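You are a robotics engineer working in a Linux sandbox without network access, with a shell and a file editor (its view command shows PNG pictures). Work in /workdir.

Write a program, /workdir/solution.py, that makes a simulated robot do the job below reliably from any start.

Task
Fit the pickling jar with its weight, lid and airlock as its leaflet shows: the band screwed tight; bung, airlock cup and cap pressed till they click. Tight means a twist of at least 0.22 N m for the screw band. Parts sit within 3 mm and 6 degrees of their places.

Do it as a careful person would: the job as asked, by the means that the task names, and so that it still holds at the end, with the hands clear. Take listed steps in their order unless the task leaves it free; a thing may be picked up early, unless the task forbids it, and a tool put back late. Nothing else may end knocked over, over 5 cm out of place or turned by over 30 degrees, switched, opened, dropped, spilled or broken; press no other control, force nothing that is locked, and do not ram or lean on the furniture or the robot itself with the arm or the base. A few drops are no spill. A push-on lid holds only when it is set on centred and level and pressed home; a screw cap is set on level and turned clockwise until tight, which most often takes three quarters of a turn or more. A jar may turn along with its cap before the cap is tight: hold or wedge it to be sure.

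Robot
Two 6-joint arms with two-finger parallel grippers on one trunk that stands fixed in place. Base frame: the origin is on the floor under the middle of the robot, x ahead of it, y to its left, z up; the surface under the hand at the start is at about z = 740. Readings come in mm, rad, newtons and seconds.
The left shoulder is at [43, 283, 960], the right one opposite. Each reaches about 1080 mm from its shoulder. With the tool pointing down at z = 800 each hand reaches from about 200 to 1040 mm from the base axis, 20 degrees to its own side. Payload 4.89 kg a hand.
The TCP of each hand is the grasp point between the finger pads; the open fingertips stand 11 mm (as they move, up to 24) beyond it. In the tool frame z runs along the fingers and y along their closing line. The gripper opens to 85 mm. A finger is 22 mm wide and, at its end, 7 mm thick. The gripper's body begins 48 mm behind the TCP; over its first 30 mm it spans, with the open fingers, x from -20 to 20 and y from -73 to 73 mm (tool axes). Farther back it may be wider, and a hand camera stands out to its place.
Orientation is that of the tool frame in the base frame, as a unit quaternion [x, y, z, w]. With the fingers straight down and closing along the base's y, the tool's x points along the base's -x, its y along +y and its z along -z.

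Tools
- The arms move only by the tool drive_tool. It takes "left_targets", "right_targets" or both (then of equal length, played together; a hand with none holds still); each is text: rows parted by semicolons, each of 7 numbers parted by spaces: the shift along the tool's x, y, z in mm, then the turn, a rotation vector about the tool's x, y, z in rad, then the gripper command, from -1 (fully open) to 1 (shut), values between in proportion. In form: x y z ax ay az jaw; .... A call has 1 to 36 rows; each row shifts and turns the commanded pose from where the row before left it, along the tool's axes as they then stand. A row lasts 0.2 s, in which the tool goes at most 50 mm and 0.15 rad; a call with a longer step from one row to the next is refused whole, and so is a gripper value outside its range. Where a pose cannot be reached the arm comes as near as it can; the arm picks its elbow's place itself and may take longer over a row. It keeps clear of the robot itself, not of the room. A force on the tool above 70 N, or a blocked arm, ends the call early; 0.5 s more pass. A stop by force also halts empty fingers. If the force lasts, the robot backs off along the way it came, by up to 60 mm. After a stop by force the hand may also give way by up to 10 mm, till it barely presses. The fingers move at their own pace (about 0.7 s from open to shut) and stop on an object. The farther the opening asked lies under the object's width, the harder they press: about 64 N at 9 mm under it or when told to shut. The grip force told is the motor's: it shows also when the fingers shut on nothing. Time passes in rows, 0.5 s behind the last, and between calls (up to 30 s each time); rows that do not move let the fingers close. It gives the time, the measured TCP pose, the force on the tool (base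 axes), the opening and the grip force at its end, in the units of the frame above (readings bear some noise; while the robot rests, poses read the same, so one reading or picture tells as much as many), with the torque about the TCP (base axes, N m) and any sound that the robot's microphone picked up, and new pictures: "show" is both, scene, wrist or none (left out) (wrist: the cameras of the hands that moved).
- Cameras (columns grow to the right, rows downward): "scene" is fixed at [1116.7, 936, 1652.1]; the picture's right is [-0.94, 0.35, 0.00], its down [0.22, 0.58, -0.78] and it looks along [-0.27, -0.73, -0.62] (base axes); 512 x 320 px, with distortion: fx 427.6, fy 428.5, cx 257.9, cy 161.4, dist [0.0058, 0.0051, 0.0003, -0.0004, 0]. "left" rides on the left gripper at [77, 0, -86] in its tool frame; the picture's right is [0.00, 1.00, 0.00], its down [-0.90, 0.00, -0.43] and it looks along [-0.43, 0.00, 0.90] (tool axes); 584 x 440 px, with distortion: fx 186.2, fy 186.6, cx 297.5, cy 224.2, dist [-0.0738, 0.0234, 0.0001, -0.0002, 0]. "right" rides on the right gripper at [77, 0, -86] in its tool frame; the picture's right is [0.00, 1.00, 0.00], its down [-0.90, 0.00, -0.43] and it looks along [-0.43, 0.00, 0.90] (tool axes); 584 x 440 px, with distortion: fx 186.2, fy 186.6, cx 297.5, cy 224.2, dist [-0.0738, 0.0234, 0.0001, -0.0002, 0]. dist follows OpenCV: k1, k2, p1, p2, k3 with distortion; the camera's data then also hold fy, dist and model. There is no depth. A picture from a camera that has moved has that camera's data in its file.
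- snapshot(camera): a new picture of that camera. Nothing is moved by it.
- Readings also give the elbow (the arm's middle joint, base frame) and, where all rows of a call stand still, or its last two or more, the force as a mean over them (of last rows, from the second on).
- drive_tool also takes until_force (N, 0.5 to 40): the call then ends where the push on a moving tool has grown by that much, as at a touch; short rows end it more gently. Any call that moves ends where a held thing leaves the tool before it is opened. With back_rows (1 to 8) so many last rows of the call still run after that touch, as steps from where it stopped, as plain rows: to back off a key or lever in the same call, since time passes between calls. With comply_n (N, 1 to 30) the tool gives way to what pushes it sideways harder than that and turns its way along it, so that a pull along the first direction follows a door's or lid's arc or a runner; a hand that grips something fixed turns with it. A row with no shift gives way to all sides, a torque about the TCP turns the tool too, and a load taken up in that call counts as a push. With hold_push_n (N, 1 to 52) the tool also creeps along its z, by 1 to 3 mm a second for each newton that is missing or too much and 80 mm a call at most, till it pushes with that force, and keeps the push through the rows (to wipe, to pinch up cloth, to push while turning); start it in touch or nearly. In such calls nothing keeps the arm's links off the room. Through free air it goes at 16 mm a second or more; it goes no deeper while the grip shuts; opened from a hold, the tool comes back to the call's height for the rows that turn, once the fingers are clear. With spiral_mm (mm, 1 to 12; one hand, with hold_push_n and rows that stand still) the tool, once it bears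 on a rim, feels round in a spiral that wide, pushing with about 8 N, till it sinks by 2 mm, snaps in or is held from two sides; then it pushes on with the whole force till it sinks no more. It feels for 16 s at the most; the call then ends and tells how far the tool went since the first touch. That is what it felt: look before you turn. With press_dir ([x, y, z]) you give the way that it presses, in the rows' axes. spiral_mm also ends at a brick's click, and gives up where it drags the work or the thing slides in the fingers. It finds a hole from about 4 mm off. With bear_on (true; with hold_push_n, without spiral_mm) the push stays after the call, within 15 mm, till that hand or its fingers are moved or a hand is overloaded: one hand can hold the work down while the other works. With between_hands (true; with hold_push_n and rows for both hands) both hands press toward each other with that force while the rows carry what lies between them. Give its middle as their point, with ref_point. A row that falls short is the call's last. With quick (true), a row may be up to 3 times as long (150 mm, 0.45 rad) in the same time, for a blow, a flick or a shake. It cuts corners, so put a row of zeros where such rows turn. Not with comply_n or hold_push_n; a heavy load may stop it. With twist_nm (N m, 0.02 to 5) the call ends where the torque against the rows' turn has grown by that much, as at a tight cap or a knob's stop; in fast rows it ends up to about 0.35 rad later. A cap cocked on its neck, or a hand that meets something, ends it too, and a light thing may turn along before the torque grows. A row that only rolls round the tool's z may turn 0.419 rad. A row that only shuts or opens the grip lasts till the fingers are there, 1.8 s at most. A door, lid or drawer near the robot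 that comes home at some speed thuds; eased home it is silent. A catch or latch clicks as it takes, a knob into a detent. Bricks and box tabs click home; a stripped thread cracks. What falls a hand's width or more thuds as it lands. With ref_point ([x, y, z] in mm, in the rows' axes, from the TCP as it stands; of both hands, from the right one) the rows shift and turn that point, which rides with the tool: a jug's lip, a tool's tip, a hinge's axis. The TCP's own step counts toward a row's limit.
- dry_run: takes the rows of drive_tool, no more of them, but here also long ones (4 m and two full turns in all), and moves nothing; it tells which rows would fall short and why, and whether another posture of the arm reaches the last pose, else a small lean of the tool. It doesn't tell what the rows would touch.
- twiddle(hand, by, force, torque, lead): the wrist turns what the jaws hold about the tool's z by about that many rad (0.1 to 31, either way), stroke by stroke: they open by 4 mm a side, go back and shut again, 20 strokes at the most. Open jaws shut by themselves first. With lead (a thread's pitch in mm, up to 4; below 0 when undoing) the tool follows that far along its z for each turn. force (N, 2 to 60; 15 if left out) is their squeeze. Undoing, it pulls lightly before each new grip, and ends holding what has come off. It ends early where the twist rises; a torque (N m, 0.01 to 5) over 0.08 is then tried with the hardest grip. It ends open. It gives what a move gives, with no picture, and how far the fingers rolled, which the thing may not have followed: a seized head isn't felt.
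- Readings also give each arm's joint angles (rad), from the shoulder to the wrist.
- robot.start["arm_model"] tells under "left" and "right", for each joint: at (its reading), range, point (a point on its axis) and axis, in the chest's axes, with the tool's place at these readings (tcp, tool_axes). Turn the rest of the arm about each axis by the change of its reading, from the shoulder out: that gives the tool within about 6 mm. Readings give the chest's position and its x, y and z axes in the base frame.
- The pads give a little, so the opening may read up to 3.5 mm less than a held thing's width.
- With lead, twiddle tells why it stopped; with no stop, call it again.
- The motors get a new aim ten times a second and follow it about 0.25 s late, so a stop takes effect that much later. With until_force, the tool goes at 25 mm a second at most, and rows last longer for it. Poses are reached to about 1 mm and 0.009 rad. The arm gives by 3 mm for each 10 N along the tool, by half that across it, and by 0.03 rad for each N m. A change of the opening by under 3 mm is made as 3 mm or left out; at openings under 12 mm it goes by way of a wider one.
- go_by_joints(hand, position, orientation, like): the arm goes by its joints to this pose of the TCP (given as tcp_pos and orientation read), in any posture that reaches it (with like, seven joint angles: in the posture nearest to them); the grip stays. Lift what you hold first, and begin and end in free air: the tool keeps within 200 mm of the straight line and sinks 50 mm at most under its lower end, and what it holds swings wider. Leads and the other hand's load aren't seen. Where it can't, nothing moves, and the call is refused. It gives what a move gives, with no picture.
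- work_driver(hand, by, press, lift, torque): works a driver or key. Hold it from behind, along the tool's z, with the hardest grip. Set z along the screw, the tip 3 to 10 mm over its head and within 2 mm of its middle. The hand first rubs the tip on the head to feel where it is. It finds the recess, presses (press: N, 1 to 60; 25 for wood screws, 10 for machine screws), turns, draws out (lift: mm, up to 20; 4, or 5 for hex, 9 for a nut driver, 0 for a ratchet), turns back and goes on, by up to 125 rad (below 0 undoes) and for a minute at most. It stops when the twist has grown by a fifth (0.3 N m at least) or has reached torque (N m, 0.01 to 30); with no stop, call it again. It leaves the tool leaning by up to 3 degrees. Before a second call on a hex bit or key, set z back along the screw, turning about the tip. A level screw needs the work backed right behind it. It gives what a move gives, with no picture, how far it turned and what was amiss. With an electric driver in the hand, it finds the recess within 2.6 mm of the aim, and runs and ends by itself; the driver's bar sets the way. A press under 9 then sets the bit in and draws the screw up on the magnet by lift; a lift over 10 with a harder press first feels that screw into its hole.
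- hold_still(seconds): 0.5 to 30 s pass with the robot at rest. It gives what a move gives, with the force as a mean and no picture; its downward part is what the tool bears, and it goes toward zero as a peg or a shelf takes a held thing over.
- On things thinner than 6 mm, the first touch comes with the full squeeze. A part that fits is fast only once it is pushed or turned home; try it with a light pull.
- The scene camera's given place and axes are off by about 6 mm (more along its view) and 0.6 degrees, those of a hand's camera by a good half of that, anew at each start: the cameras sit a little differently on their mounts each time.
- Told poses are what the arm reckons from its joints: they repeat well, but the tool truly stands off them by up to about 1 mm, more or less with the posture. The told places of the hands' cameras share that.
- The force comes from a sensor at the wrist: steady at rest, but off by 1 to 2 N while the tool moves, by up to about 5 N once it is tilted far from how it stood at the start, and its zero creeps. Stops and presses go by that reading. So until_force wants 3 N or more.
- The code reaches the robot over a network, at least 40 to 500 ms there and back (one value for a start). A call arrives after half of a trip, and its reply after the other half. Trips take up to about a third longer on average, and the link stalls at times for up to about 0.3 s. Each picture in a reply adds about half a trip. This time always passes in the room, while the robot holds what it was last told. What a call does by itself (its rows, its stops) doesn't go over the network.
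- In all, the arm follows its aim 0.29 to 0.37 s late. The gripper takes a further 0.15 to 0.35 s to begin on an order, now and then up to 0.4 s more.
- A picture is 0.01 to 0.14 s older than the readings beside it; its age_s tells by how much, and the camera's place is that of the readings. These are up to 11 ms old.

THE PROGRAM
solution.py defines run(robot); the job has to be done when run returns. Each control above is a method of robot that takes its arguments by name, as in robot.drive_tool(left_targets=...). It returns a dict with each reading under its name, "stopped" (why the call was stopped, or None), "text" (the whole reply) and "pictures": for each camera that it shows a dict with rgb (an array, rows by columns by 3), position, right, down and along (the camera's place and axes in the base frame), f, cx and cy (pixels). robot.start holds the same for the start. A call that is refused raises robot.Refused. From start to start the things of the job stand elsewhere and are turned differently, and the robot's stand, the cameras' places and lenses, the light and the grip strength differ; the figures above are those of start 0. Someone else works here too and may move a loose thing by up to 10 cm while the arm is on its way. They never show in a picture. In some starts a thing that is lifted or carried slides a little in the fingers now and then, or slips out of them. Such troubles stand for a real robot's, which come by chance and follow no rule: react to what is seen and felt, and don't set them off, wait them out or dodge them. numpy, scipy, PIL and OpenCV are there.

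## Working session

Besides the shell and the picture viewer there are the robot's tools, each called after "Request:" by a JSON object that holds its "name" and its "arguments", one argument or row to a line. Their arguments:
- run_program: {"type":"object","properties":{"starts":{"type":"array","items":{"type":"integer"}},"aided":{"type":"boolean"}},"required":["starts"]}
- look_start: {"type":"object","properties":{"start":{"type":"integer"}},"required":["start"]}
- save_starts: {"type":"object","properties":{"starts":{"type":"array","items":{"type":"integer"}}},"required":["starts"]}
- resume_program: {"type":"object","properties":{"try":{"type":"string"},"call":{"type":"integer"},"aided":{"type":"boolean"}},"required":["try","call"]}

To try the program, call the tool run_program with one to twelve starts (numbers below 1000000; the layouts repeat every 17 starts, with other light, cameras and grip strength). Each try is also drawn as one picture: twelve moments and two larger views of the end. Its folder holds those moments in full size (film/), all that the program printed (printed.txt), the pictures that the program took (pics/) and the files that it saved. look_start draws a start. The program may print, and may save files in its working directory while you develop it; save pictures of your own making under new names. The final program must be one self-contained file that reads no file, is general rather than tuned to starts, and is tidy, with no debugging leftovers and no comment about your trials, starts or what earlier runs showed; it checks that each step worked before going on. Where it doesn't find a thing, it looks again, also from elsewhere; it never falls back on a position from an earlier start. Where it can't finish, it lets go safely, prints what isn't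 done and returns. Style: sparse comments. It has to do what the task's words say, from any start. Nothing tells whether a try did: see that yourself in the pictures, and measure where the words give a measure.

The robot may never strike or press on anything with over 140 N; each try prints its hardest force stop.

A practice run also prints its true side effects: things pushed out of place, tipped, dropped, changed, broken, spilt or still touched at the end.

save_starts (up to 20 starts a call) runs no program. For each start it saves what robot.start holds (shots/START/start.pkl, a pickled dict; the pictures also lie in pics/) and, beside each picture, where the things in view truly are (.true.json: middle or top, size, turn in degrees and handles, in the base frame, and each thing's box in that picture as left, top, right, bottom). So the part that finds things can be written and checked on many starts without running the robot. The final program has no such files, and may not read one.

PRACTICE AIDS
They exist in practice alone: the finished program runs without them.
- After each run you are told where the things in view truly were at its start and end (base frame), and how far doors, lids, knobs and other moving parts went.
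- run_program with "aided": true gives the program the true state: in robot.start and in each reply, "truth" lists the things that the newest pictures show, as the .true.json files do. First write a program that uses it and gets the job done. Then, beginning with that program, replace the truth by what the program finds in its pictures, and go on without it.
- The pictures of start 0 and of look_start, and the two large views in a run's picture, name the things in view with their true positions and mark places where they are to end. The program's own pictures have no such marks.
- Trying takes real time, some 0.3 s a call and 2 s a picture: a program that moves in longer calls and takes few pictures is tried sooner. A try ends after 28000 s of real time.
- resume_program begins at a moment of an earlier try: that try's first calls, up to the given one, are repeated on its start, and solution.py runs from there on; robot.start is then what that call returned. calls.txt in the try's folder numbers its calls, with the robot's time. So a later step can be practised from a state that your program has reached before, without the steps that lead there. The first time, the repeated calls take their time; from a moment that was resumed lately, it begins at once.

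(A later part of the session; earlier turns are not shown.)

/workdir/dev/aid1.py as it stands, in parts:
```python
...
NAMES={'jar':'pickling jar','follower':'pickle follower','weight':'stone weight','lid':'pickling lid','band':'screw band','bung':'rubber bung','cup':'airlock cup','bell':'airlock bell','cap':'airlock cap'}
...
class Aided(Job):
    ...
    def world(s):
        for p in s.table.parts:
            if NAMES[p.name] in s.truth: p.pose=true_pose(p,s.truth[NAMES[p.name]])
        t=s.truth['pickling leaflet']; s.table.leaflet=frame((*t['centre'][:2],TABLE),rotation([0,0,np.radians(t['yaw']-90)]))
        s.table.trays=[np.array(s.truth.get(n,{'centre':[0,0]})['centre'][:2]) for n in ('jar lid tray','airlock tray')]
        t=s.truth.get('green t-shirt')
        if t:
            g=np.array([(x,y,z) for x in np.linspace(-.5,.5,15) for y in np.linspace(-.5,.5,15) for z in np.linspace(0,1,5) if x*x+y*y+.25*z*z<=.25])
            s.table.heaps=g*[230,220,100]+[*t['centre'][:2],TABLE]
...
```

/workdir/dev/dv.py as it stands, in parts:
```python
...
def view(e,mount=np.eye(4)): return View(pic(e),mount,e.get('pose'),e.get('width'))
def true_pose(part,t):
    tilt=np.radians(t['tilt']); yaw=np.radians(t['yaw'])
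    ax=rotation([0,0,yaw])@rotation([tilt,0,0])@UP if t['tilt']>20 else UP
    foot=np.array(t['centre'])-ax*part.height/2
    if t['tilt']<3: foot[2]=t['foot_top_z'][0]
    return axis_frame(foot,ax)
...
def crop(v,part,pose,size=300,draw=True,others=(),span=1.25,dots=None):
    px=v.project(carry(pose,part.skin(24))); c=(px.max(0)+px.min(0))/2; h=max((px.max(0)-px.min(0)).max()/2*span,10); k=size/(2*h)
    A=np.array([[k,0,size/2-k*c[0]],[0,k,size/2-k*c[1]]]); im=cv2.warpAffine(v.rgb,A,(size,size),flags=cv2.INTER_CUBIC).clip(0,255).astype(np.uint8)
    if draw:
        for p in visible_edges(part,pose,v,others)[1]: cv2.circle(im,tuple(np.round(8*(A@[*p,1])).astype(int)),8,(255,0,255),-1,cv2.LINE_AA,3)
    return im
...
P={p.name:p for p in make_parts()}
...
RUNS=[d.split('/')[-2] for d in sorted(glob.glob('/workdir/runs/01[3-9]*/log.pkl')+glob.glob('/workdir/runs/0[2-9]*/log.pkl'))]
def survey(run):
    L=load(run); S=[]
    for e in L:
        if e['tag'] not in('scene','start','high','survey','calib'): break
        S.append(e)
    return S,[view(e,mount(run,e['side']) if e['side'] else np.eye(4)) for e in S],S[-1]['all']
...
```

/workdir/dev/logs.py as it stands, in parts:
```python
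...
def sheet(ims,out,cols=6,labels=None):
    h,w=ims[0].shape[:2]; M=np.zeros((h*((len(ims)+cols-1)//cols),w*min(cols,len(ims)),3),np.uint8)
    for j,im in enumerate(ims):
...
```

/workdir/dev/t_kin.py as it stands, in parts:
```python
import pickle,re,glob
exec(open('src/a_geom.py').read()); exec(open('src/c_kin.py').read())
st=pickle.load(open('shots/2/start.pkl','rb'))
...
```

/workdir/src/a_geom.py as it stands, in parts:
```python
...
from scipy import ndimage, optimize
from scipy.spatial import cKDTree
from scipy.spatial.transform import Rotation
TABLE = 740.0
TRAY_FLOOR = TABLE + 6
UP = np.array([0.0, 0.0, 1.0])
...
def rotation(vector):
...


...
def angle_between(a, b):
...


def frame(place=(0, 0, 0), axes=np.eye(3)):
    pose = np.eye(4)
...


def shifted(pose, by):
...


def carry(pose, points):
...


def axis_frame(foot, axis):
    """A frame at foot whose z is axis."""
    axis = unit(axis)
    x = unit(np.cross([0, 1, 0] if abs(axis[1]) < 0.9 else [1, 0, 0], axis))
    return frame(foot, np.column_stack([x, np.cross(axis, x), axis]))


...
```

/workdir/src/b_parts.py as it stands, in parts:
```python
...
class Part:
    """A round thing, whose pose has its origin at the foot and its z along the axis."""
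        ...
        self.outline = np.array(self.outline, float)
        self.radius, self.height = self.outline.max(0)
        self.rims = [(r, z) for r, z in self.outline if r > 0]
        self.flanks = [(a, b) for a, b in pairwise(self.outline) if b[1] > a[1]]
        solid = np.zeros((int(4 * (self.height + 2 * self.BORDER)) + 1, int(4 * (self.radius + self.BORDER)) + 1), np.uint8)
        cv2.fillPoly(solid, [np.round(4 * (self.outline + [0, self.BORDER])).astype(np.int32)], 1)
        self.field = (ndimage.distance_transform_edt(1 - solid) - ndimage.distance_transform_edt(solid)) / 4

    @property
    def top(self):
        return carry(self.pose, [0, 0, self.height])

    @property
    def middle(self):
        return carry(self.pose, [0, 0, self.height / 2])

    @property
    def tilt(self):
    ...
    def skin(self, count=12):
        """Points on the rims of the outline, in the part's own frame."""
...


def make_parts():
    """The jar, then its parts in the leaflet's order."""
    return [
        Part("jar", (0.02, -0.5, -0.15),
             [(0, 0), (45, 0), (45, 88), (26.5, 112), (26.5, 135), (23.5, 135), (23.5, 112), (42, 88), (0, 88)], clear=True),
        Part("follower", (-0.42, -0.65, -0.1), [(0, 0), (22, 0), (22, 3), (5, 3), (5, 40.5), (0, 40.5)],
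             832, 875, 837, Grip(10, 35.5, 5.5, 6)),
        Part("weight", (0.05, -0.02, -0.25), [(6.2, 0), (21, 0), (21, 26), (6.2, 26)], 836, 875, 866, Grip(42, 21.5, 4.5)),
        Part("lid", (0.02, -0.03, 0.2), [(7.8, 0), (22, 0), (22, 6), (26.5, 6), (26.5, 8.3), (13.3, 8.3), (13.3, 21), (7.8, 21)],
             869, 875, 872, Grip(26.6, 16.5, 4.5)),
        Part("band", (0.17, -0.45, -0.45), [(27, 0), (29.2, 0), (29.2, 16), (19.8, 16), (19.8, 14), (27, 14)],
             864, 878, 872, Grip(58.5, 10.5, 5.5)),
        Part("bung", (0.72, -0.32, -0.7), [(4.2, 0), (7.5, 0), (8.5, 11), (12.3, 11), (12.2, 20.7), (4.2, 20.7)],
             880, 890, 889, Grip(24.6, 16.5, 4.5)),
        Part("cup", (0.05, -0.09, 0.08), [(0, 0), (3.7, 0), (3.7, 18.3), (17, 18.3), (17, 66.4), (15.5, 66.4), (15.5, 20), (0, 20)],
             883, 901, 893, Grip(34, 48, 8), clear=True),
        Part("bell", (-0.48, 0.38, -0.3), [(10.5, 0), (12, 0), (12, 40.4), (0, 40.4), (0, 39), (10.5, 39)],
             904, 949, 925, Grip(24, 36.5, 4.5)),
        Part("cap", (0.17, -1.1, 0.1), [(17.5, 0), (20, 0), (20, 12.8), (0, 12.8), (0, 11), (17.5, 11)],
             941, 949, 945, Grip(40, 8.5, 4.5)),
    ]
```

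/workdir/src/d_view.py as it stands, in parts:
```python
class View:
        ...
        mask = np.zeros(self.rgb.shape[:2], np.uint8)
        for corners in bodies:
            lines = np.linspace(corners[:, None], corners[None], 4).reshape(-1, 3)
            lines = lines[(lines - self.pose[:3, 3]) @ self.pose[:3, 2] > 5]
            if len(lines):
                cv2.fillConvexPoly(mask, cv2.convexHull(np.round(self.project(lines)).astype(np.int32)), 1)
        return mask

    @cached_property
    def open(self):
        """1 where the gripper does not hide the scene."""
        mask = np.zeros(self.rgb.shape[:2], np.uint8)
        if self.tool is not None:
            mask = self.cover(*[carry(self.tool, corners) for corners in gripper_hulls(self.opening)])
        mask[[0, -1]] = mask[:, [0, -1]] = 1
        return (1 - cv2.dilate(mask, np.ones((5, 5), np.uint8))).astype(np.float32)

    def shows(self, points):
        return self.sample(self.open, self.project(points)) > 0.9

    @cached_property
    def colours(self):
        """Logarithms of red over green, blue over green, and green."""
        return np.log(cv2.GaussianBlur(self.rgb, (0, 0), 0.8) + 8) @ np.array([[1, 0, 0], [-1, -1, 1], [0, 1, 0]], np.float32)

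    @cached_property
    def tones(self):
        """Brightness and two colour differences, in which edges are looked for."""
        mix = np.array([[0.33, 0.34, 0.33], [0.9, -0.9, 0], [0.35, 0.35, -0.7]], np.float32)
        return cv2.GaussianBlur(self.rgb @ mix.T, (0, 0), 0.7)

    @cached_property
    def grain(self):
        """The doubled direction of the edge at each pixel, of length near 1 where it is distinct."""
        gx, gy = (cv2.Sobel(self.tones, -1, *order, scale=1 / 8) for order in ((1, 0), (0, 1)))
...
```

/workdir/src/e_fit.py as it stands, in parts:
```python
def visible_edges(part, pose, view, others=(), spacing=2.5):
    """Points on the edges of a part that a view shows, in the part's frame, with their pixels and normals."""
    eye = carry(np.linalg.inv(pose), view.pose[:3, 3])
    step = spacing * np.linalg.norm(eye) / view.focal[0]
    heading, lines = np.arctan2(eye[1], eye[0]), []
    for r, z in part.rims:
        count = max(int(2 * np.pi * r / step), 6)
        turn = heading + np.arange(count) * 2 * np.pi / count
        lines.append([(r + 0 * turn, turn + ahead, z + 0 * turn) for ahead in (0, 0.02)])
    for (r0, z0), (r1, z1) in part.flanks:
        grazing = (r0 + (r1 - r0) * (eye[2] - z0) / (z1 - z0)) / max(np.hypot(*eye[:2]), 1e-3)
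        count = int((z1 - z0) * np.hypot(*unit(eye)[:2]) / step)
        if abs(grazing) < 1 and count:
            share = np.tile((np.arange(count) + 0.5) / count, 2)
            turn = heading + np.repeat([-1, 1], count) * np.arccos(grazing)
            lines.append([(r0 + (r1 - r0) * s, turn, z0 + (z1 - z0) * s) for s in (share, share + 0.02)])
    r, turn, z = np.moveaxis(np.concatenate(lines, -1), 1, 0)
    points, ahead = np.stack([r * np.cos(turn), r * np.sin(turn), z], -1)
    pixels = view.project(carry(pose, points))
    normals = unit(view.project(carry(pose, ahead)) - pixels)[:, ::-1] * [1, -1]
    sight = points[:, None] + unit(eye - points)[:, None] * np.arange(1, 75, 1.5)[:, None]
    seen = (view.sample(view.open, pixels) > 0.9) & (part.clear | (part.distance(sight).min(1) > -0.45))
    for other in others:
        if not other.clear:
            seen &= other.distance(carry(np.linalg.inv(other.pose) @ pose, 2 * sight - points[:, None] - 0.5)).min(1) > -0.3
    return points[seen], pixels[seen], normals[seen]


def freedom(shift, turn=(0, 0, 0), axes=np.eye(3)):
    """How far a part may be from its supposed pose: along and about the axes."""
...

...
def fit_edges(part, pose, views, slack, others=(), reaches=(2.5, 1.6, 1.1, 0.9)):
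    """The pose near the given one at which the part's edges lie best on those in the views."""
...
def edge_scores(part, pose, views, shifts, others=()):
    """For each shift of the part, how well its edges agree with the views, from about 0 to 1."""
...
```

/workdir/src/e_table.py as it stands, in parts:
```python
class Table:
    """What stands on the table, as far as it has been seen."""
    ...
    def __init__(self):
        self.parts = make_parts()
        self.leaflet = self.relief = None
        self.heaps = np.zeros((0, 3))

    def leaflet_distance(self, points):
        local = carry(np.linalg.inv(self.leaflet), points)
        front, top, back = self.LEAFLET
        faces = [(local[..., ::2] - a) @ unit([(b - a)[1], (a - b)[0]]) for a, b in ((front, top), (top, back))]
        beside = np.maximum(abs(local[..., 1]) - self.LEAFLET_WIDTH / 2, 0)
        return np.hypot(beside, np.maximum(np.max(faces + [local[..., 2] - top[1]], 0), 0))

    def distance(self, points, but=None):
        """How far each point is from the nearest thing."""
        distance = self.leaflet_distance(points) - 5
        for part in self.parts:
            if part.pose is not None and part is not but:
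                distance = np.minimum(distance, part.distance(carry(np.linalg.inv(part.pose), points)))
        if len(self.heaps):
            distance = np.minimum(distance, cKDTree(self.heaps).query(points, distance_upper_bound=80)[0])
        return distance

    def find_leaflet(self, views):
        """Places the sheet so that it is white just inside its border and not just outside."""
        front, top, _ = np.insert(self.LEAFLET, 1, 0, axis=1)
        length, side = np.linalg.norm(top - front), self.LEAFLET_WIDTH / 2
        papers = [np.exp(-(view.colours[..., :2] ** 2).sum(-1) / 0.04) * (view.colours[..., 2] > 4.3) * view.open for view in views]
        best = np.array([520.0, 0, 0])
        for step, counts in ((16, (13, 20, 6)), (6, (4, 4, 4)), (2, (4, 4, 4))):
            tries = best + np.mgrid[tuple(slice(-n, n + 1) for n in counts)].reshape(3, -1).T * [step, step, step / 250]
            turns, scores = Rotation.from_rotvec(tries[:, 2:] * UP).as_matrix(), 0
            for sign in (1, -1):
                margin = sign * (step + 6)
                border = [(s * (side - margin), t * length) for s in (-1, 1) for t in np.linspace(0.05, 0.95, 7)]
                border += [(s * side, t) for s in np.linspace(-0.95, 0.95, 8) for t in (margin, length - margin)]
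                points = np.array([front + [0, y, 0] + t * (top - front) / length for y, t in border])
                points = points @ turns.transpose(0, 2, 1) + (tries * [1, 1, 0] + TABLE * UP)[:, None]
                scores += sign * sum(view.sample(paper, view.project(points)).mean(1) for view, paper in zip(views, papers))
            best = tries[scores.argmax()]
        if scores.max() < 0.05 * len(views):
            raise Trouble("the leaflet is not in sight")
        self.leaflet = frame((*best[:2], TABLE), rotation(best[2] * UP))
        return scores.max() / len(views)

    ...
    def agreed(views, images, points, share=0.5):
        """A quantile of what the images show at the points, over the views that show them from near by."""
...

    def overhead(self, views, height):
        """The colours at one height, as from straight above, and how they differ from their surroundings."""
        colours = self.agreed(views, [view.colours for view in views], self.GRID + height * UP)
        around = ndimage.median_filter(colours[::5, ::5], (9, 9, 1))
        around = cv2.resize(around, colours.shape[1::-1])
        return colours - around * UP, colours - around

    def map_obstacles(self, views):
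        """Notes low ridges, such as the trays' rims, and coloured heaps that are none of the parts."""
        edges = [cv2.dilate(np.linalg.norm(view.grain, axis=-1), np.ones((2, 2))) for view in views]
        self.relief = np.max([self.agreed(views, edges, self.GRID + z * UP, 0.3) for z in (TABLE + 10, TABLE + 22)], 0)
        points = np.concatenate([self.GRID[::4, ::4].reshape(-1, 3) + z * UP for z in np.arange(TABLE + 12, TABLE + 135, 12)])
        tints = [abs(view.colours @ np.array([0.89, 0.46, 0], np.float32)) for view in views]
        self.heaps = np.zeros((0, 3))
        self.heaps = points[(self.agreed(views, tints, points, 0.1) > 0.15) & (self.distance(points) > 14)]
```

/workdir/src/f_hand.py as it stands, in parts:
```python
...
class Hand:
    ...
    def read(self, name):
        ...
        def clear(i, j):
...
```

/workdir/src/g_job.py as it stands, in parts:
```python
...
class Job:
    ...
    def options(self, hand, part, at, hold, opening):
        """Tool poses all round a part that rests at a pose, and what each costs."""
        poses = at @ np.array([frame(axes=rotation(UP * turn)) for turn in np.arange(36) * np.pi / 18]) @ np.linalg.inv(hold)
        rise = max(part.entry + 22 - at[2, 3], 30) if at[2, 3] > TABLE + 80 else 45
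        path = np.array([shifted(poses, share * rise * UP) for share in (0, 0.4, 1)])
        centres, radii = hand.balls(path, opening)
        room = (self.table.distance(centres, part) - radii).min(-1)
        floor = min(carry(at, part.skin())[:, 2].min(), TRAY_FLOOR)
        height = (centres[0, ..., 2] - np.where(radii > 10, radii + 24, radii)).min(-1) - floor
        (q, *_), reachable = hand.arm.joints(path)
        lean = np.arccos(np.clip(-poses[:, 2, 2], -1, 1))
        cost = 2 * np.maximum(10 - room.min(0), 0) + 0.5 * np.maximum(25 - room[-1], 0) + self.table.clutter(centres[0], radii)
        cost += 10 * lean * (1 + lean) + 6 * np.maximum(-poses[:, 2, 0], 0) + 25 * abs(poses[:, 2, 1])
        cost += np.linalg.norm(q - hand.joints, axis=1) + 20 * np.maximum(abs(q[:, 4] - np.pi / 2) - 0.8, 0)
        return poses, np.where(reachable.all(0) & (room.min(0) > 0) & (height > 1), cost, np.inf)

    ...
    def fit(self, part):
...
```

View /workdir/v/m1.png

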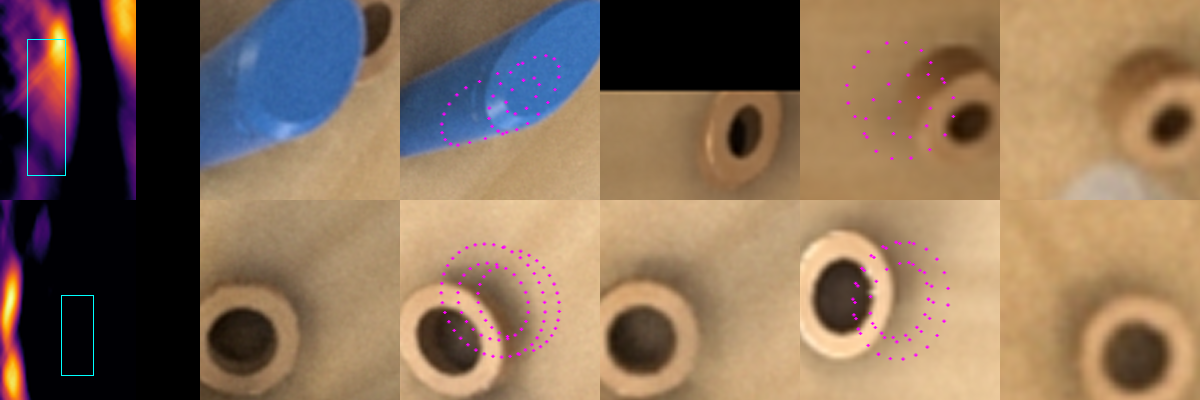

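```bash
cd /workdir && python3 - <<'E'
s=open('src/b_parts.py').read()
s=s.replace('''    @property
    def top(self)''','''    @cached_property
    def centre(self):
        """The height of the centre of mass."""
        heights, radii = np.nonzero(self.field < 0)
        return np.average(heights, weights=radii) / 4 - self.BORDER

    @cached_property
    def rests(self):
        """Poses in which it can rest with its centre over the origin; upright comes first."""
        corners = np.vstack([self.outline, self.outline * [-1, 1]]) - [0, self.centre]
        poses = [frame()]
        for (a, b), (out, up, depth) in zip(corners[(hull := ConvexHull(corners)).simplices], hull.equations):
            if out > -0.01 and up > -0.99 and a @ (b - a) < 0 < b @ (b - a):
                lying = frame(-depth * UP, rotation([0, np.arctan2(out, -up), 0])) @ frame(-self.centre * UP)
                poses += [frame(axes=rotation(turn * UP)) @ lying for turn in np.arange(24 if out > 0.01 else 1) * np.pi / 12]
        return poses

    @property
    def top(self)''')
s=s.replace('''def make_parts''','''def make_sockets():
    """The rings on the airlock's tray."""
    return [Part("tall socket", (0.3, -0.45, -0.45), [(4.3, 0), (9.3, 0), (9.3, 17), (4.3, 17)]),
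            Part("wide socket", (0.25, -0.4, -0.6), [(7.7, 0), (12.3, 0), (12.3, 11), (7.7, 11)])]


def make_parts''')
open('src/b_parts.py','w').write(s)
s=open('src/a_geom.py').read(); open('src/a_geom.py','w').write(s.replace('import cKDTree','import ConvexHull, cKDTree').replace('''def axis_frame''','''def lattice(counts, steps):
    """Points at these steps round the origin, so many to each side."""
    return np.mgrid[tuple(slice(-n, n + 1) for n in counts)].reshape(len(counts), -1).T * steps


def axis_frame'''))
s=open('src/e_fit.py').read()
s+='''

def best_match(part, poses, views, shifts, others=()):
    """The best of the poses, each tried at all shifts, with its score."""
    scores = np.array([edge_scores(part, pose, views, shifts, others) for pose in poses])
    i, j = np.unravel_index(scores.argmax(), scores.shape)
    return shifted(poses[i], shifts[j]), scores[i, j]


def settle_on_edges(part, pose, views, others=()):
    """Fits a resting part to the views, upright if it is nearly so; returns its pose and score."""
    pose = fit_edges(part, pose, views, freedom((2, 2, 1), (0.03, 0.03, 0.1)), others)
    if angle_between(pose[:3, 2], UP) < 0.09:
        upright = frame(carry(pose, UP * part.height / 2) - UP * part.height / 2)
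        pose = fit_edges(part, upright, views, freedom((1, 1, 0.5)), others, (1.1, 0.9))
    return pose, edge_scores(part, pose, views, np.zeros((1, 3)), others)[0]
'''
open('src/e_fit.py','w').write(s)
s=open('src/e_table.py').read()
s=s.replace("np.mgrid[tuple(slice(-n, n + 1) for n in counts)].reshape(3, -1).T * [step, step, step / 250]","lattice(counts, (step, step, step / 250))")
s=s.replace('''                points = np.array([front + [0, y, 0] + t * (top - front) / length for y, t in border])
''','''                points = [front + [0, y, 0] + t * (top - front) / length for y, t in border]
                points = np.array(points + [(x, s * (side - margin), 0) for s in (-1, 1) for x in np.linspace(-70, 80, 12)])
''')
a=s.index('        points = np.concatenate([self.GRID[::4')
s=s[:a]+'''        points = self.GRID[::4, ::4, None] + np.arange(TABLE + 12, TABLE + 135, 12)[:, None] * UP
        tints = [abs(view.colours @ np.array([0.89, 0.46, 0], np.float32)) for view in views]
        self.heaps = np.zeros((0, 3))
        labels = ndimage.label((self.agreed(views, tints, points, 0.1) > 0.15) & (self.distance(points) > 14))[0]
        footprints = np.bincount(labels[..., 0].ravel())
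        self.heaps = points[np.isin(labels, np.nonzero(footprints[1:] > 30)[0] + 1)]

    def find(self, part, views, overhead, least=0.3):
        """Looks for a part all over the table; its pose is None if it isn't there."""
        colours, contrast = (ndimage.gaussian_filter(m, [min(part.radius, 30) / 2 / self.STEP] * 2 + [0]) * [1, 1, 0.5] for m in overhead)
        mismatch = np.linalg.norm(colours - np.multiply(part.colour, [1, 1, 0.5]), axis=-1)
        merit = np.minimum(np.linalg.norm(contrast, axis=-1), 0.3) - mismatch
        peaks = merit == ndimage.maximum_filter(merit, 11)
        spots, merit, mismatch = self.GRID[peaks] + (TABLE + 3) * UP, merit[peaks], mismatch[peaks]
        room = np.min([self.distance(spots + z * UP, part) for z in (6, 18)], 0)
        free = (room > 4) & (np.min([np.linalg.norm((spots - p.middle)[:, :2], axis=1) - p.radius for p in self.others(part) if p.tilt < 0.4] + [room], 0) > 0)
        found, best = None, least
        shifts = np.vstack([lattice((5, 5, 0), 2.2 + part.radius / 50) + z * UP for z in (-3, 3)])
        for poses in (part.rests[:1], part.rests[1:]):
            for i in np.argsort(-merit + 9 * ~free)[:5]:
                if poses and best < 0.62 - mismatch[i] / 2:
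                    near = sorted(views, key=lambda v: np.linalg.norm(v.pose[:3, 3] - spots[i]) + 500 * (1 - v.shows(spots[i] + lattice((1, 1, 0), 35)).mean()))[:4]
                    pose = best_match(part, [shifted(pose, spots[i]) for pose in poses], near, shifts, self.others(part))[0]
                    pose, score = settle_on_edges(part, pose, near, self.others(part))
                    LOG.append((part.name, len(poses) > 1, carry(pose, UP * part.height / 2), score, mismatch[i], merit[i]))
                    if score - mismatch[i] / 2 > best:
                        found, best = pose, score - mismatch[i] / 2
        part.pose = found
        return found is not None


LOG = []
'''
s=s.replace('''    def leaflet_distance''','''    def others(self, but):
        return [thing for thing in self.parts + self.sockets if thing.pose is not None and thing is not but]

    def leaflet_distance''')
s=s.replace('''        for part in self.parts:
            if part.pose is not None and part is not but:
                distance = np.minimum(distance, part.distance(carry(np.linalg.inv(part.pose), points)))''','''        for thing in self.others(but):
            distance = np.minimum(distance, thing.distance(carry(np.linalg.inv(thing.pose), points)))''')
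s=s.replace("self.parts = make_parts()","self.parts, self.sockets = make_parts(), make_sockets()")
open('src/e_table.py','w').write(s)
E
cat > /tmp/d3.py <<'E'
exec(open('/workdir/dev/dv.py').read())
if sys.argv[1]=='0':
    for p in P.values(): print(p.name,round(p.centre,1),sorted({round(np.degrees(angle_between(r[:3,2],UP))) for r in p.rests}),end='; ')
    print()
for run in RUNS[int(sys.argv[1])::int(sys.argv[2])]:
    S,V,T=survey(run); tb=Table(); t0=time.time()
    H=[v for e,v in zip(S,V) if e['tag'] in('scene','high')] if '013' not in run else [V[i] for i in(0,3,4,7,8)]
    sc=tb.find_leaflet(H); t=T['pickling leaflet']
    out='%s leaf %.2f %s'%(run[-3:],sc,(tb.leaflet[:2,3]-t['centre'][:2]).round().astype(int))
    W=[v for e,v in zip(S,V) if e['tag'] not in('scene','start')]; low,high=tb.overhead(W,757),tb.overhead(W,790)
    D={p.name:p for p in tb.parts+tb.sockets}
    for n in ('jar','bell','bung','cap','follower','lid','weight','band','cup','tall socket','wide socket'):
        p=D[n]; LOG.clear(); ok=tb.find(p,W,high if n=='jar' else low,0.1)
        if n in NAMES:
            tp=true_pose(p,T[NAMES[n]]); c=carry(tp,UP*p.height/2)
            good=[l[3]-l[4]/2 for l in LOG if np.linalg.norm(l[2]-c)<8]; bad=[l[3]-l[4]/2 for l in LOG if np.linalg.norm(l[2]-c)>=8]
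            err=np.linalg.norm(p.middle-c) if ok else -1; ang=np.degrees(angle_between(p.pose[:3,2],tp[:3,2])) if ok else 0
            out+=' |%s %.0f/%.0f'%(n[:3],100*max(good+[0]),100*max(bad+[0]))+(' ERR%.0f,%.0f'%(err,ang) if not(0<=err<4 and ang<6) else '')
        else:
            t=T['airlock tray']; out+=' |%s %s'%(n[0],[int(100*(l[3]-l[4]/2)) for l in LOG if not l[1]][:3])+(str(((p.pose[:3,3]-[*t['centre'][:2],746])@rotation(UP*np.radians(t['yaw']))).round().astype(int)) if ok else '')
    print(out,'%.0fs'%(time.time()-t0),flush=True)
E
(python3 /tmp/d3.py 0 2 & python3 /tmp/d3.py 1 2; wait) | sed 's/  */ /g'
```

```text
103 leaf 0.17 [-3 -3] |jar 0/24 ERR180,178 |bel 81/0 |bun 81/0 |cap 80/0 |fol 74/0 |lid 75/8 |wei 63/0 |ban 84/0 |cup 37/21 ERR1,89 |t [1, 4, 61][-50 -46 -7] |w [2, 15, 18][-579 49 12] 26s
jar 47.1 [0, 90, 180]; follower 9.3 [0, 114, 180]; weight 13.0 [0, 90, 180]; lid 7.3 [0, 90, 180]; band 9.7 [0, 90, 180]; bung 13.0 [0, 66, 91, 180]; cup 36.6 [0, 90, 180]; bell 22.3 [0, 90, 180]; cap 8.1 [0, 90, 180]; 
102 leaf 0.26 [1 1] |jar 0/25 ERR148,179 |bel 84/0 |bun 77/0 |cap 76/0 |fol 72/0 |lid 82/19 |wei 62/14 |ban 82/19 |cup 45/14 |t [7, 1, 5][ 515 -153 4] |w [20, 6, 25][-417 -40 6] 29s
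204 leaf 0.30 [-1 1] |jar 37/32 ERR6,0 |bel 67/0 |bun 77/0 |cap 82/0 |fol 74/0 |lid 79/0 |wei 62/0 |ban 78/0 |cup 37/27 |t [4, 8, 7][-516 94 4] |w [15, 11, 2][-592 -10 8] 25s
111 leaf 0.21 [-2 1] |jar 52/24 |bel 75/0 |bun 75/0 |cap 77/0 |fol 73/0 |lid 77/0 |wei 67/0 |ban 85/0 |cup 35/21 |t [6, 20, 17][-520 34 2] |w [15, 6, 17][-563 45 6] 26s
207 leaf 0.25 [-3 -2] |jar 0/30 ERR174,178 |bel 84/0 |bun 81/0 |cap 86/0 |fol 75/0 |lid 80/0 |wei 69/0 |ban 74/0 |cup 40/36 |t [10, 1, 5][ 262 -471 4] |w [1, 1, 6][ 249 -450 6] 24s
205 leaf 0.21 [-3 -5] |jar 0/30 ERR181,179 |bel 73/0 |bun 83/0 |cap 83/0 |fol 76/0 |lid 80/0 |wei 65/0 |ban 76/0 |cup 37/26 ERR2,90 |t [12, 10, 6][ 548 -219 4] |w [6, 73][-48 -47 -1] 25s
209 leaf 0.20 [-3 -1] |jar 51/30 |bel 72/0 |bun 80/0 |cap 89/0 |fol 78/0 |lid 74/0 |wei 63/8 |ban 79/0 |cup 51/42 |t [2, 1, 13][ 341 -517 4] |w [7, 10, 10][ 264 -539 12] 27s
208 leaf 0.30 [ 2 -5] |jar 0/32 ERR11,0 |bel 83/0 |bun 80/0 |cap 84/0 |fol 73/0 |lid 83/24 |wei 54/19 ERR2,179 |ban 75/8 |cup 45/43 ERR2,179 |t [6, 1, 7][ 497 -129 3] |w [11, 5, 8][-659 337 6] 32s
212 leaf 0.17 [ 0 -1] |jar 48/31 |bel 73/0 |bun 81/0 |cap 85/0 |fol 74/0 |lid 83/25 |wei 62/0 |ban 80/16 |cup 0/33 ERR577,113 |t [6, 7, 1][-514 25 3] |w [12, 10, 8][ 286 -423 12] 22s
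211 leaf 0.33 [ 0 -3] |jar 0/34 ERR10,0 |bel 78/0 |bun 78/0 |cap 72/0 |fol 74/0 |lid 86/0 |wei 68/0 |ban 77/0 |cup 60/25 |t [15, 5, 0][ -11 -118 4] |w [0, 11, 6][-817 -260 12] 21s
216 leaf 0.22 [-1 4] |jar 0/32 ERR178,180 |bel 74/0 |bun 84/0 |cap 83/0 |fol 74/0 |lid 86/0 |wei 59/0 |ban 79/13 |cup 0/8 ERR-1,0 |t [16, 5, 6][-602 -2 10] |w [8, 12, 13][-538 -420 5] 24s
213 leaf 0.23 [0 3] |jar 0/29 ERR193,178 |bel 75/0 |bun 82/0 |cap 84/0 |fol 74/0 |lid 82/0 |wei 58/34 |ban 79/0 |cup 35/28 |t [9, 1, 15][-118 -9 2] |w [12, 2, -2][ 35 154 10] 24s
218 leaf 0.21 [0 3] |jar 0/30 ERR157,179 |bel 71/0 |bun 67/0 |cap 80/0 |fol 77/0 |lid 85/17 |wei 58/0 |ban 81/0 |cup 39/42 ERR98,89 |t [-2, 0, 4][ 442 -115 3] |w [2, 4, 12][-601 -2 7] 27s
```

```bash
cd /workdir && cat > /tmp/d4.py <<'E'
exec(open('/workdir/dev/dv.py').read())
ims=[[] for _ in range(5)]
for run in RUNS:
    S,V,T=survey(run); tb=Table(); W=[v for e,v in zip(S,V) if e['tag'] not in('scene','start')]; low,high=tb.overhead(W,757),tb.overhead(W,770)
    t=T['airlock tray']; R=rotation(UP*np.radians(t['yaw'])); out=run[-3:]
    for k,(n,c,sg,m) in enumerate((('jar',T[NAMES['jar']]['centre'],15,high),('cup',T[NAMES['cup']]['centre'],8,low),('tall',t['centre']+R@[48,48,0],4,low),('wide',t['centre']+R@[-48,-47,0],5,low))):
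        i,j=round((c[0]-450)/3),round((c[1]+690)/3); a,b=(ndimage.gaussian_filter(x,(sg/3,sg/3,0))[i,j] for x in m); out+=' | %s %s %s'%(n[0],(a*100).astype(int),(b*100).astype(int))
        ims[k].append(cv2.resize(np.clip(128+m[1][i-22:i+22,j-22:j+22][...,[0,2,1]]*250,0,255).astype(np.uint8),(120,120)))
    print(out)
    p=P['jar']; tp=true_pose(p,T[NAMES['jar']]); v=min(W,key=lambda v:np.linalg.norm(v.pose[:3,3]-tp[:3,3])+500*(1-v.shows(carry(tp,p.skin())).mean())); ims[4].append(crop(v,p,tp,120,False))
sheet(sum(ims,[]),'/workdir/v/m1.png',len(RUNS))
E
python3 /tmp/d4.py | sed 's/  */ /g'
```

```text
102 | j [ -1 -33 4] [-22 9 4] | c [ 1 0 23] [-20 32 23] | t [ 25 -31 -30] [ 7 -2 -30] | w [ 23 -29 -50] [ 4 -1 -50]
103 | j [ 0 -35 2] [-22 16 2] | c [ 5 -8 15] [-15 27 15] | t [ 27 -40 -22] [ 6 -3 -22] | w [ 27 -41 -49] [ 5 -4 -49]
111 | j [ 4 -47 0] [-21 7 0] | c [ 6 -7 8] [-11 20 8] | t [ 31 -44 -35] [ 7 -4 -35] | w [ 24 -36 -37] [ 0 2 -37]
204 | j [ 6 -45 9] [-19 6 9] | c [ 6 -5 26] [-19 31 26] | t [ 30 -37 -39] [ 7 -4 -39] | w [ 29 -37 -54] [ 6 -4 -54]
205 | j [ 0 -51 13] [-15 0 13] | c [ 6 -8 19] [-13 25 19] | t [ 29 -39 -32] [ 8 -5 -32] | w [ 29 -39 -65] [ 7 -4 -65]
207 | j [ -3 -41 -1] [-15 3 -1] | c [-3 -1 14] [-21 46 14] | t [ 19 -36 -37] [ 7 -5 -37] | w [ 15 -29 -49] [ 3 0 -49]
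208 | j [ -3 -42 11] [-11 -1 11] | c [-1 -3 1] [-17 40 1] | t [ 17 -31 -32] [ 6 -4 -32] | w [ 16 -30 -62] [ 6 -3 -62]
209 | j [ 0 -71 17] [-19 -11 17] | c [ 7 -12 16] [-11 23 16] | t [ 17 -22 -11] [ -2 13 -11] | w [ 26 -40 -61] [ 6 -4 -61]
211 | j [ 3 -50 2] [-16 -1 2] | c [ 7 -5 -1] [-10 21 -1] | t [ 25 -30 -42] [ 7 -4 -42] | w [4 0 0] [-13 25 0]
212 | j [ 2 -42 0] [-17 4 0] | c [ 1 0 21] [-14 23 21] | t [ 23 -30 -40] [ 8 -7 -40] | w [ 24 -26 -66] [ 6 0 -66]
213 | j [ 5 -34 0] [-14 9 0] | c [ 6 -3 15] [-11 19 15] | t [ 31 -39 -38] [ 8 -5 -38] | w [ 24 -26 -57] [ 1 6 -57]
216 | j [ 0 -41 20] [-15 5 20] | c [ 1 0 25] [-12 19 25] | t [ 23 -28 -29] [ 7 -3 -29] | w [ 23 -28 -72] [ 6 -1 -72]
218 | j [ 3 -51 7] [-17 0 7] | c [ 2 -1 18] [-14 25 18] | t [ 25 -31 -27] [ 6 -4 -27] | w [ 24 -30 -66] [ 6 -3 -66]
```

View /workdir/v/m1.png

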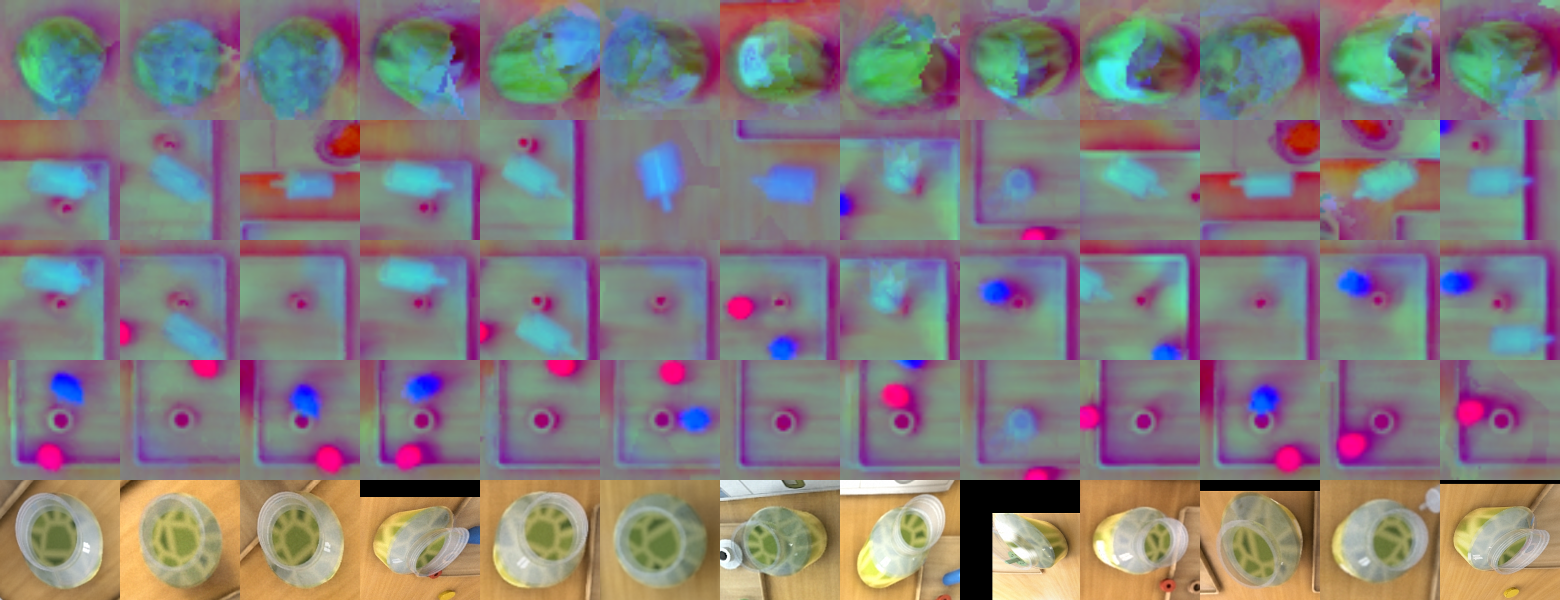

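```bash
cd /workdir && python3 - <<'E'
s=open('src/e_fit.py').read()
s=s.replace("(part.clear | (part.distance(sight).min(1) > -0.45))","(part.distance(sight).min(1) > -0.45)")
a=s.index('def best_match')
s=s[:a]+'''def match_resting(part, poses, views, shifts, others):
    """Tries each pose at all shifts and fits the likeliest; returns the best score and pose, upright if nearly so."""
    scores = np.array([edge_scores(part, pose, views, shifts, others) for pose in poses])
    fits = []
    for i in np.argsort(-scores.max(1))[:4]:
        if scores[i].max() > 0.7 * scores.max() or not fits:
            pose = shifted(poses[i], shifts[scores[i].argmax()])
            pose = fit_edges(part, pose, views, freedom((2, 2, 1), (0.03, 0.03, 0.1)), others)
            if angle_between(pose[:3, 2], UP) < 0.09:
                pose = frame(carry(pose, UP * part.centre) - UP * part.centre)
                pose = fit_edges(part, pose, views, freedom((1, 1, 0.5)), others, (1.1, 0.9))
            fits.append((edge_scores(part, pose, views, np.zeros((1, 3)), others)[0], pose))
    return max(fits, key=lambda fit: fit[0])
'''
open('src/e_fit.py','w').write(s)
s=open('src/e_table.py').read()
a=s.index('    def overhead'); b=s.index('    def map_obstacles')
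s=s[:a]+'''    def overhead(self, views):
        """The colours just over the table as from straight above, how they differ from the wood round them, and where it is wood."""
        points = self.GRID + (TABLE + 18) * UP
        colours = self.agreed(views, [view.colours for view in views], points)
        wood = np.median(colours[(abs(points[..., :2] - [830, 0]) < [150, 400]).all(-1) & (colours[..., 2] > 0)], 0)
        colours[(self.leaflet_distance(points) < 3) | (colours[..., 2] == 0)] = wood
        around = cv2.resize(ndimage.median_filter(colours[::5, ::5], (11, 11, 1)), colours.shape[1::-1])
        return colours - around * UP, colours - around, around[..., 2] > wood[2] - 0.4

'''+s[b:]
a=s.index('    def find(self')
s=s[:a]+'''    def likely_spots(self, part, overhead):
        """Places where a patch of the part's size and colour stands out, with the colour's mismatch."""
        *maps, on_table = overhead
        blur = np.array([1, 1, 0]) * min(part.radius, 36) / 2.2 / self.STEP
        colours, contrast = (ndimage.gaussian_filter(m, blur) for m in maps)
        mismatch = np.linalg.norm((colours - part.colour) * [1.5, 1, 0.5], axis=-1)
        merit = np.minimum(np.linalg.norm(contrast * [1, 1, 0.5], axis=-1), 0.25) - mismatch
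        peaks = on_table & (merit == ndimage.maximum_filter(merit, 7))
        spots = self.GRID[peaks] + (TABLE + 3) * UP
        free = self.distance(spots + 14 * UP, part) > 5
        for other in self.others(part):
            free &= np.linalg.norm((spots - other.middle)[:, :2], axis=1) > other.radius * (other.tilt < 0.4)
        return [(spots[i], mismatch[peaks][i]) for i in np.argsort(-merit[peaks]) if free[i]][:6]

    def find(self, part, views, overhead, least=0.3):
        """Looks for a part all over the table; its pose is None if it isn't there."""
        shifts = np.vstack([lattice([int(2.5 + part.radius / 5)] * 2 + [0], 2.4) + z * UP for z in (-3, 3)])
        spots, best, part.pose = self.likely_spots(part, overhead), (least, None), None
        for poses in (part.rests[:1], part.rests[1:] * (part.grip is not None)):
            for spot, mismatch in spots:
                if poses and best[0] < 0.6 - mismatch / 2:
                    around = spot + lattice((1, 1, 1), 15 + part.radius / 2) + part.centre * UP
                    near = sorted(views, key=lambda v: np.linalg.norm(v.pose[:3, 3] - spot) - 500 * v.shows(around).mean())[:4]
                    score, pose = match_resting(part, [shifted(pose, spot) for pose in poses], near, shifts, self.others(part))
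                    LOG.append((part.name, len(poses) > 1, carry(pose, UP * part.height / 2), score, mismatch))
                    best = max(best, (score - mismatch / 2, pose), key=lambda fit: fit[0])
        part.pose = best[1]


LOG = []
'''
open('src/e_table.py','w').write(s)
s=open('src/b_parts.py').read()
s=s.replace('(0.02, -0.5, -0.15)','(0.01, -0.45, 0.06)').replace('(0.05, -0.09, 0.08)','(0.04, -0.05, 0.14)').replace('(0.3, -0.45, -0.45)','(0.25, -0.35, -0.33)').replace('(0.25, -0.4, -0.6)','(0.24, -0.32, -0.55)')
open('src/b_parts.py','w').write(s)
s=open('/tmp/d3.py').read()
s=s.replace("low,high=tb.overhead(W,757),tb.overhead(W,790)","low=tb.overhead(W)").replace("ok=tb.find(p,W,high if n=='jar' else low,0.1)","tb.find(p,W,low,0.1); ok=p.pose is not None").replace("if sys.argv[1]=='0'","if 0")
open('/tmp/d3.py','w').write(s)
E
(python3 /tmp/d3.py 0 2 & python3 /tmp/d3.py 1 2; wait) | sed 's/  */ /g'
```

```text
102 leaf 0.26 [1 1] |jar 74/0 |bel 84/0 |bun 76/0 |cap 76/0 |fol 73/0 |lid 84/13 |wei 62/23 |ban 83/23 |cup 63/22 |t [8, 7, 24][-754 -329 -6] |w [11, 21, 71][-47 -47 -2] 16s
103 leaf 0.17 [-3 -3] |jar 69/0 |bel 81/0 |bun 81/0 |cap 80/0 |fol 73/0 |lid 76/9 |wei 63/0 |ban 86/0 |cup 56/18 ERR1,89 |t [-2, 6, 7][-475 -398 -6] |w [4, 18, 11][-47 -47 0] 19s
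111 leaf 0.21 [-2 1] |jar 68/8 |bel 72/0 |bun 76/0 |cap 74/0 |fol 71/0 |lid 76/5 |wei 67/0 |ban 84/0 |cup 47/15 |t [32, 39, 5][-48 -44 -5] |w [6, 6, 16][-411 28 -6] 20s
204 leaf 0.30 [-1 1] |jar 56/9 |bel 64/0 |bun 81/0 |cap 80/0 |fol 74/0 |lid 80/6 |wei 62/5 |ban 78/22 |cup 53/28 |t [13, 0, 0][-82 -82 1] |w [26, 14, 1][-48 -48 -3] 19s
205 leaf 0.21 [-3 -5] |jar 65/0 |bel 69/0 |bun 83/0 |cap 84/0 |fol 76/0 |lid 81/0 |wei 65/0 |ban 76/23 |cup 52/18 ERR3,90 |t [7, 6, 11][ 25 172 1] |w [78][-49 -48 -1] 18s
207 leaf 0.25 [-3 -2] |jar 64/3 |bel 85/0 |bun 81/0 |cap 87/0 |fol 77/0 |lid 81/0 |wei 70/0 |ban 76/0 |cup 52/30 |t [16, 8, 6][-277 -480 0] |w [13, 8, 7][409 -13 -7] 17s
209 leaf 0.20 [-3 -1] |jar 0/12 ERR206,0 |bel 71/0 |bun 81/0 |cap 88/0 |fol 0/20 ERR314,114 |lid 75/0 |wei 64/10 |ban 81/28 |cup 64/32 |t [14, 6, 9][-60 181 0] |w [9, 7, 3][-48 -47 -1] 21s
208 leaf 0.30 [ 2 -5] |jar 69/0 |bel 83/0 |bun 79/0 |cap 83/0 |fol 73/0 |lid 0/33 ERR428,93 |wei 54/20 ERR2,179 |ban 74/16 |cup 0/23 ERR749,144 |t [2, -2, -2][417 -2 -7] |w [5, 9, 10][414 -50 0] 29s
212 leaf 0.17 [ 0 -1] |jar 65/6 |bel 72/0 |bun 80/0 ERR1,6 |cap 86/0 |fol 77/0 |lid 83/27 |wei 62/0 |ban 77/19 |cup 54/34 ERR1,9 |t [0, 5, 9][ 284 -406 -6] |w [1, 3, 7][89 -3 1] 16s
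211 leaf 0.33 [ 0 -3] |jar 57/7 |bel 77/0 |bun 78/0 |cap 73/0 |fol 75/0 |lid 87/0 |wei 69/0 |ban 77/16 |cup 0/22 ERR780,88 |t [1, 0, 12][47 47 2] |w [17, 5, -3][ -13 -107 -2] 13s
216 leaf 0.22 [-1 4] |jar 61/0 |bel 72/0 |bun 83/0 |cap 84/0 |fol 75/0 |lid 87/0 |wei 59/0 |ban 79/0 |cup 54/23 |t [9, 4, 11][ 285 -426 -7] |w [4, 83][-47 -47 1] 14s
213 leaf 0.23 [0 3] |jar 68/6 |bel 73/0 |bun 82/0 |cap 83/0 |fol 74/0 |lid 82/7 |wei 59/14 |ban 78/0 |cup 49/18 |t [5, 0, -4][-92 -22 -6] |w [71][-48 -47 0] 17s
218 leaf 0.21 [0 3] |jar 59/3 |bel 68/0 |bun 81/0 |cap 81/0 |fol 78/0 |lid 86/17 |wei 58/0 |ban 79/0 |cup 58/48 |t [0, 16, 0][-84 -34 0] |w [17, 85][-49 -48 -2] 16s
```

```bash
cd /workdir && python3 - <<'E'
s=open('src/e_table.py').read()
s=s.replace('''how they differ from the wood round them, and where it is wood."""''','''and how they differ from the wood round them."""''')
s=s.replace(", around[..., 2] > wood[2] - 0.4","")
s=s.replace("        *maps, on_table = overhead\n","").replace("for m in maps)","for m in overhead)")
s=s.replace('''        peaks = on_table & (merit == ndimage.maximum_filter(merit, 7))
''','''        merit -= 0.0015 * np.maximum(abs(self.GRID[..., :2] - [800, 0]) - [230, 430], 0).sum(-1)
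        peaks = merit == ndimage.maximum_filter(merit, 7)
''')
s=s.replace("if free[i]][:6]","if free[i]][:8]")
s=s.replace('''        for poses in (part.rests[:1], part.rests[1:] * (part.grip is not None)):
            for spot, mismatch in spots:
                if poses and best[0] < 0.6 - mismatch / 2:
                    around = spot + lattice((1, 1, 1), 15 + part.radius / 2) + part.centre * UP
                    near = sorted(views, key=lambda v: np.linalg.norm(v.pose[:3, 3] - spot) - 500 * v.shows(around).mean())[:4]
                    score, pose = match_resting(part, [shifted(pose, spot) for pose in poses], near, shifts, self.others(part))
                    LOG.append((part.name, len(poses) > 1, carry(pose, UP * part.height / 2), score, mismatch))
                    best = max(best, (score - mismatch / 2, pose), key=lambda fit: fit[0])
        part.pose = best[1]
''','''        for spot, mismatch in spots:
            if best[0] < 0.6 - mismatch / 2:
                around = spot + lattice((1, 1, 1), 15 + part.radius / 2) + part.centre * UP
                near = sorted(views, key=lambda v: np.linalg.norm(v.pose[:3, 3] - spot) - 500 * v.shows(around).mean())[:4]
                score, pose = match_resting(part, [shifted(pose, spot) for pose in part.rests], near, shifts, self.others(part))
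                LOG.append((part.name, 0, carry(pose, UP * part.height / 2), score, mismatch))
                best = max(best, (score - mismatch / 2, pose), key=lambda fit: fit[0])
        part.pose = best[1]

    def find_sockets(self, part, views):
        """Notes the tray's sockets near a part, where they may be in the fingers' way."""
        spot = frame((*part.middle[:2], TRAY_FLOOR))
        for socket in self.sockets:
            socket.pose, shifts = None, lattice((32, 32, 0), 1.6)
            shifts = shifts[self.distance(spot[:3, 3] + shifts + socket.height * UP) > socket.radius - 3]
            if len(shifts):
                score, pose = match_resting(socket, [spot], views, shifts, ())
                LOG.append((socket.name, score, pose))
                socket.pose = pose if score > 0.5 else None

    def cells(self, points):
        cells = np.round((points[..., :2] - self.GRID[0, 0, :2]) / self.STEP).astype(int)
        return tuple(np.moveaxis(np.clip(cells, 0, np.subtract(self.GRID.shape[:2], 1)), -1, 0))

    def clutter(self, centres, radii):
        """How likely it is that the lowest of some balls come down on a ridge."""
        low = np.interp(centres[..., 2] - radii, (TABLE + 13, TABLE + 16, TABLE + 30), (1, 0.3, 0))
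        return (low * np.maximum(self.relief[self.cells(centres)] - 0.4, 0)).max(-1)

    def note_bump(self, point):
        self.relief += 2 * (np.linalg.norm((self.GRID - point)[..., :2], axis=-1) < 7)

    def bare_spot(self, part):
        """A clear and even place on the table, not far from the jar."""
        spots = lattice((12, 30, 0), 10) + [740, 0, TABLE]
        room = np.min([self.distance(spots + z * UP, part) for z in (15, 70)], 0)
        cost = np.maximum(95 - room, 0) + 0.05 * np.linalg.norm(spots - self.parts[0].pose[:3, 3], axis=1)
        cost += 600 * ndimage.uniform_filter(1.0 * (self.relief > 0.7), 90 // self.STEP)[self.cells(spots)]
        return spots[(cost + 0.03 * np.linalg.norm(spots - part.middle, axis=1)).argmin()]
''')
open('src/e_table.py','w').write(s)
s=open('src/b_parts.py').read()
s=s.replace('''            if out > -0.01 and up > -0.99 and''','''            if self.grip and out > -0.01 and up > -0.99 and''')
s=s.replace('Part("tall socket", (0.25, -0.35, -0.33), ','Part("tall socket", None, ').replace('Part("wide socket", (0.24, -0.32, -0.55), ','Part("wide socket", None, ')
open('src/b_parts.py','w').write(s)
s=open('src/g_job.py').read()
s=s.replace('+ self.table.clutter(','+ 30 * self.table.clutter(')
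open('src/g_job.py','w').write(s)
s=open('/tmp/d3.py').read()
s=s.replace(",'tall socket','wide socket'):","):")
s=s.replace("    print(out,","""    t=T['airlock tray']; R=rotation(UP*np.radians(t['yaw']))
    for k,off in enumerate(([48,48,0],[-48,-47,0])):
        c=np.array([*t['centre'][:2],746])+R@off; q=Part('q',None,[(0,0),(1,0),(1,1)]); q.pose=frame(c+[25,20,0]); LOG.clear()
        near=sorted(W,key=lambda v: np.linalg.norm(v.pose[:3,3]-c)-500*v.shows(c+lattice((1,1,0),30)).mean())[:2]
        tb.find_sockets(q,near); out+=' |S'+' '.join('%.0f@%.0f,%.0f'%(100*l[1],np.linalg.norm((l[2][:3,3]-c)[:2]),l[2][2,3]-746) for l in LOG)
    print(out,""")
s=s.replace("out+=' |%s %.0f/%.0f'%(n[:3],100*max(good+[0]),100*max(bad+[0]))+","out+=('' if max(good+[0])>.6 else ' |%s %.0f/%.0f'%(n[:3],100*max(good+[0]),100*max(bad+[0])))+").replace("' ERR%.0f,%.0f'%(err,ang)","' %sERR%.0f,%.0f'%(n[:3],err,ang)")
open('/tmp/d3.py','w').write(s)
E
(python3 /tmp/d3.py 0 2 & python3 /tmp/d3.py 1 2; wait) | sed 's/  */ /g'
```

```text
103 leaf 0.17 [-3 -3] weiERR1,179 |cup 56/19 cupERR1,89 |S69@2,1 16@46,-0 |S57@4,1 18@34,0 18s
102 leaf 0.26 [1 1] |S60@1,-1 24@36,-0 |S64@2,1 24@33,0 19s
111 leaf 0.21 [-2 1] |cup 47/20 |S63@2,-1 10@60,-0 |S57@4,-0 43@27,1 23s
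204 leaf 0.30 [-1 1] |jar 56/9 weiERR1,179 |cup 53/27 |S51@2,-0 19@19,1 |S64@3,-0 21@33,1 26s
207 leaf 0.25 [-3 -2] weiERR1,178 |cup 52/28 |S57@1,-1 14@41,-0 |S62@4,-0 63@39,1 12s
205 leaf 0.21 [-3 -5] weiERR1,176 |cup 52/18 cupERR3,90 |S64@3,-1 28@45,-0 |S66@3,3 18@45,1 17s
209 leaf 0.20 [-3 -1] |jar 57/12 weiERR2,178 |S24@10,-0 19@8,1 |S55@4,-0 20@31,-1 14s
208 leaf 0.30 [ 2 -5] |wei 54/29 weiERR2,179 |cup 58/15 cupERR1,179 |S65@2,1 29@51,0 |S67@2,1 14@45,0 19s
211 leaf 0.33 [ 0 -3] |jar 57/7 weiERR2,179 |S53@2,1 47@27,1 |S14@29,0 16@32,-0 17s
212 leaf 0.17 [ 0 -1] bunERR1,6 weiERR1,177 |cup 54/34 cupERR1,9 |S61@1,0 56@66,1 |S62@3,1 14@24,-0 29s
213 leaf 0.23 [0 3] |wei 60/0 weiERR1,178 |cup 49/27 |S60@2,1 16@77,-0 |S61@3,-0 45@26,-1 24s
216 leaf 0.22 [-1 4] |wei 59/0 |cup 54/23 |S60@1,0 42@31,0 |S61@4,0 21@29,0 22s
218 leaf 0.21 [0 3] |jar 59/3 |wei 58/0 |cup 58/48 |S53@2,0 27@46,0 |S63@4,-0 23@37,0 16s
```

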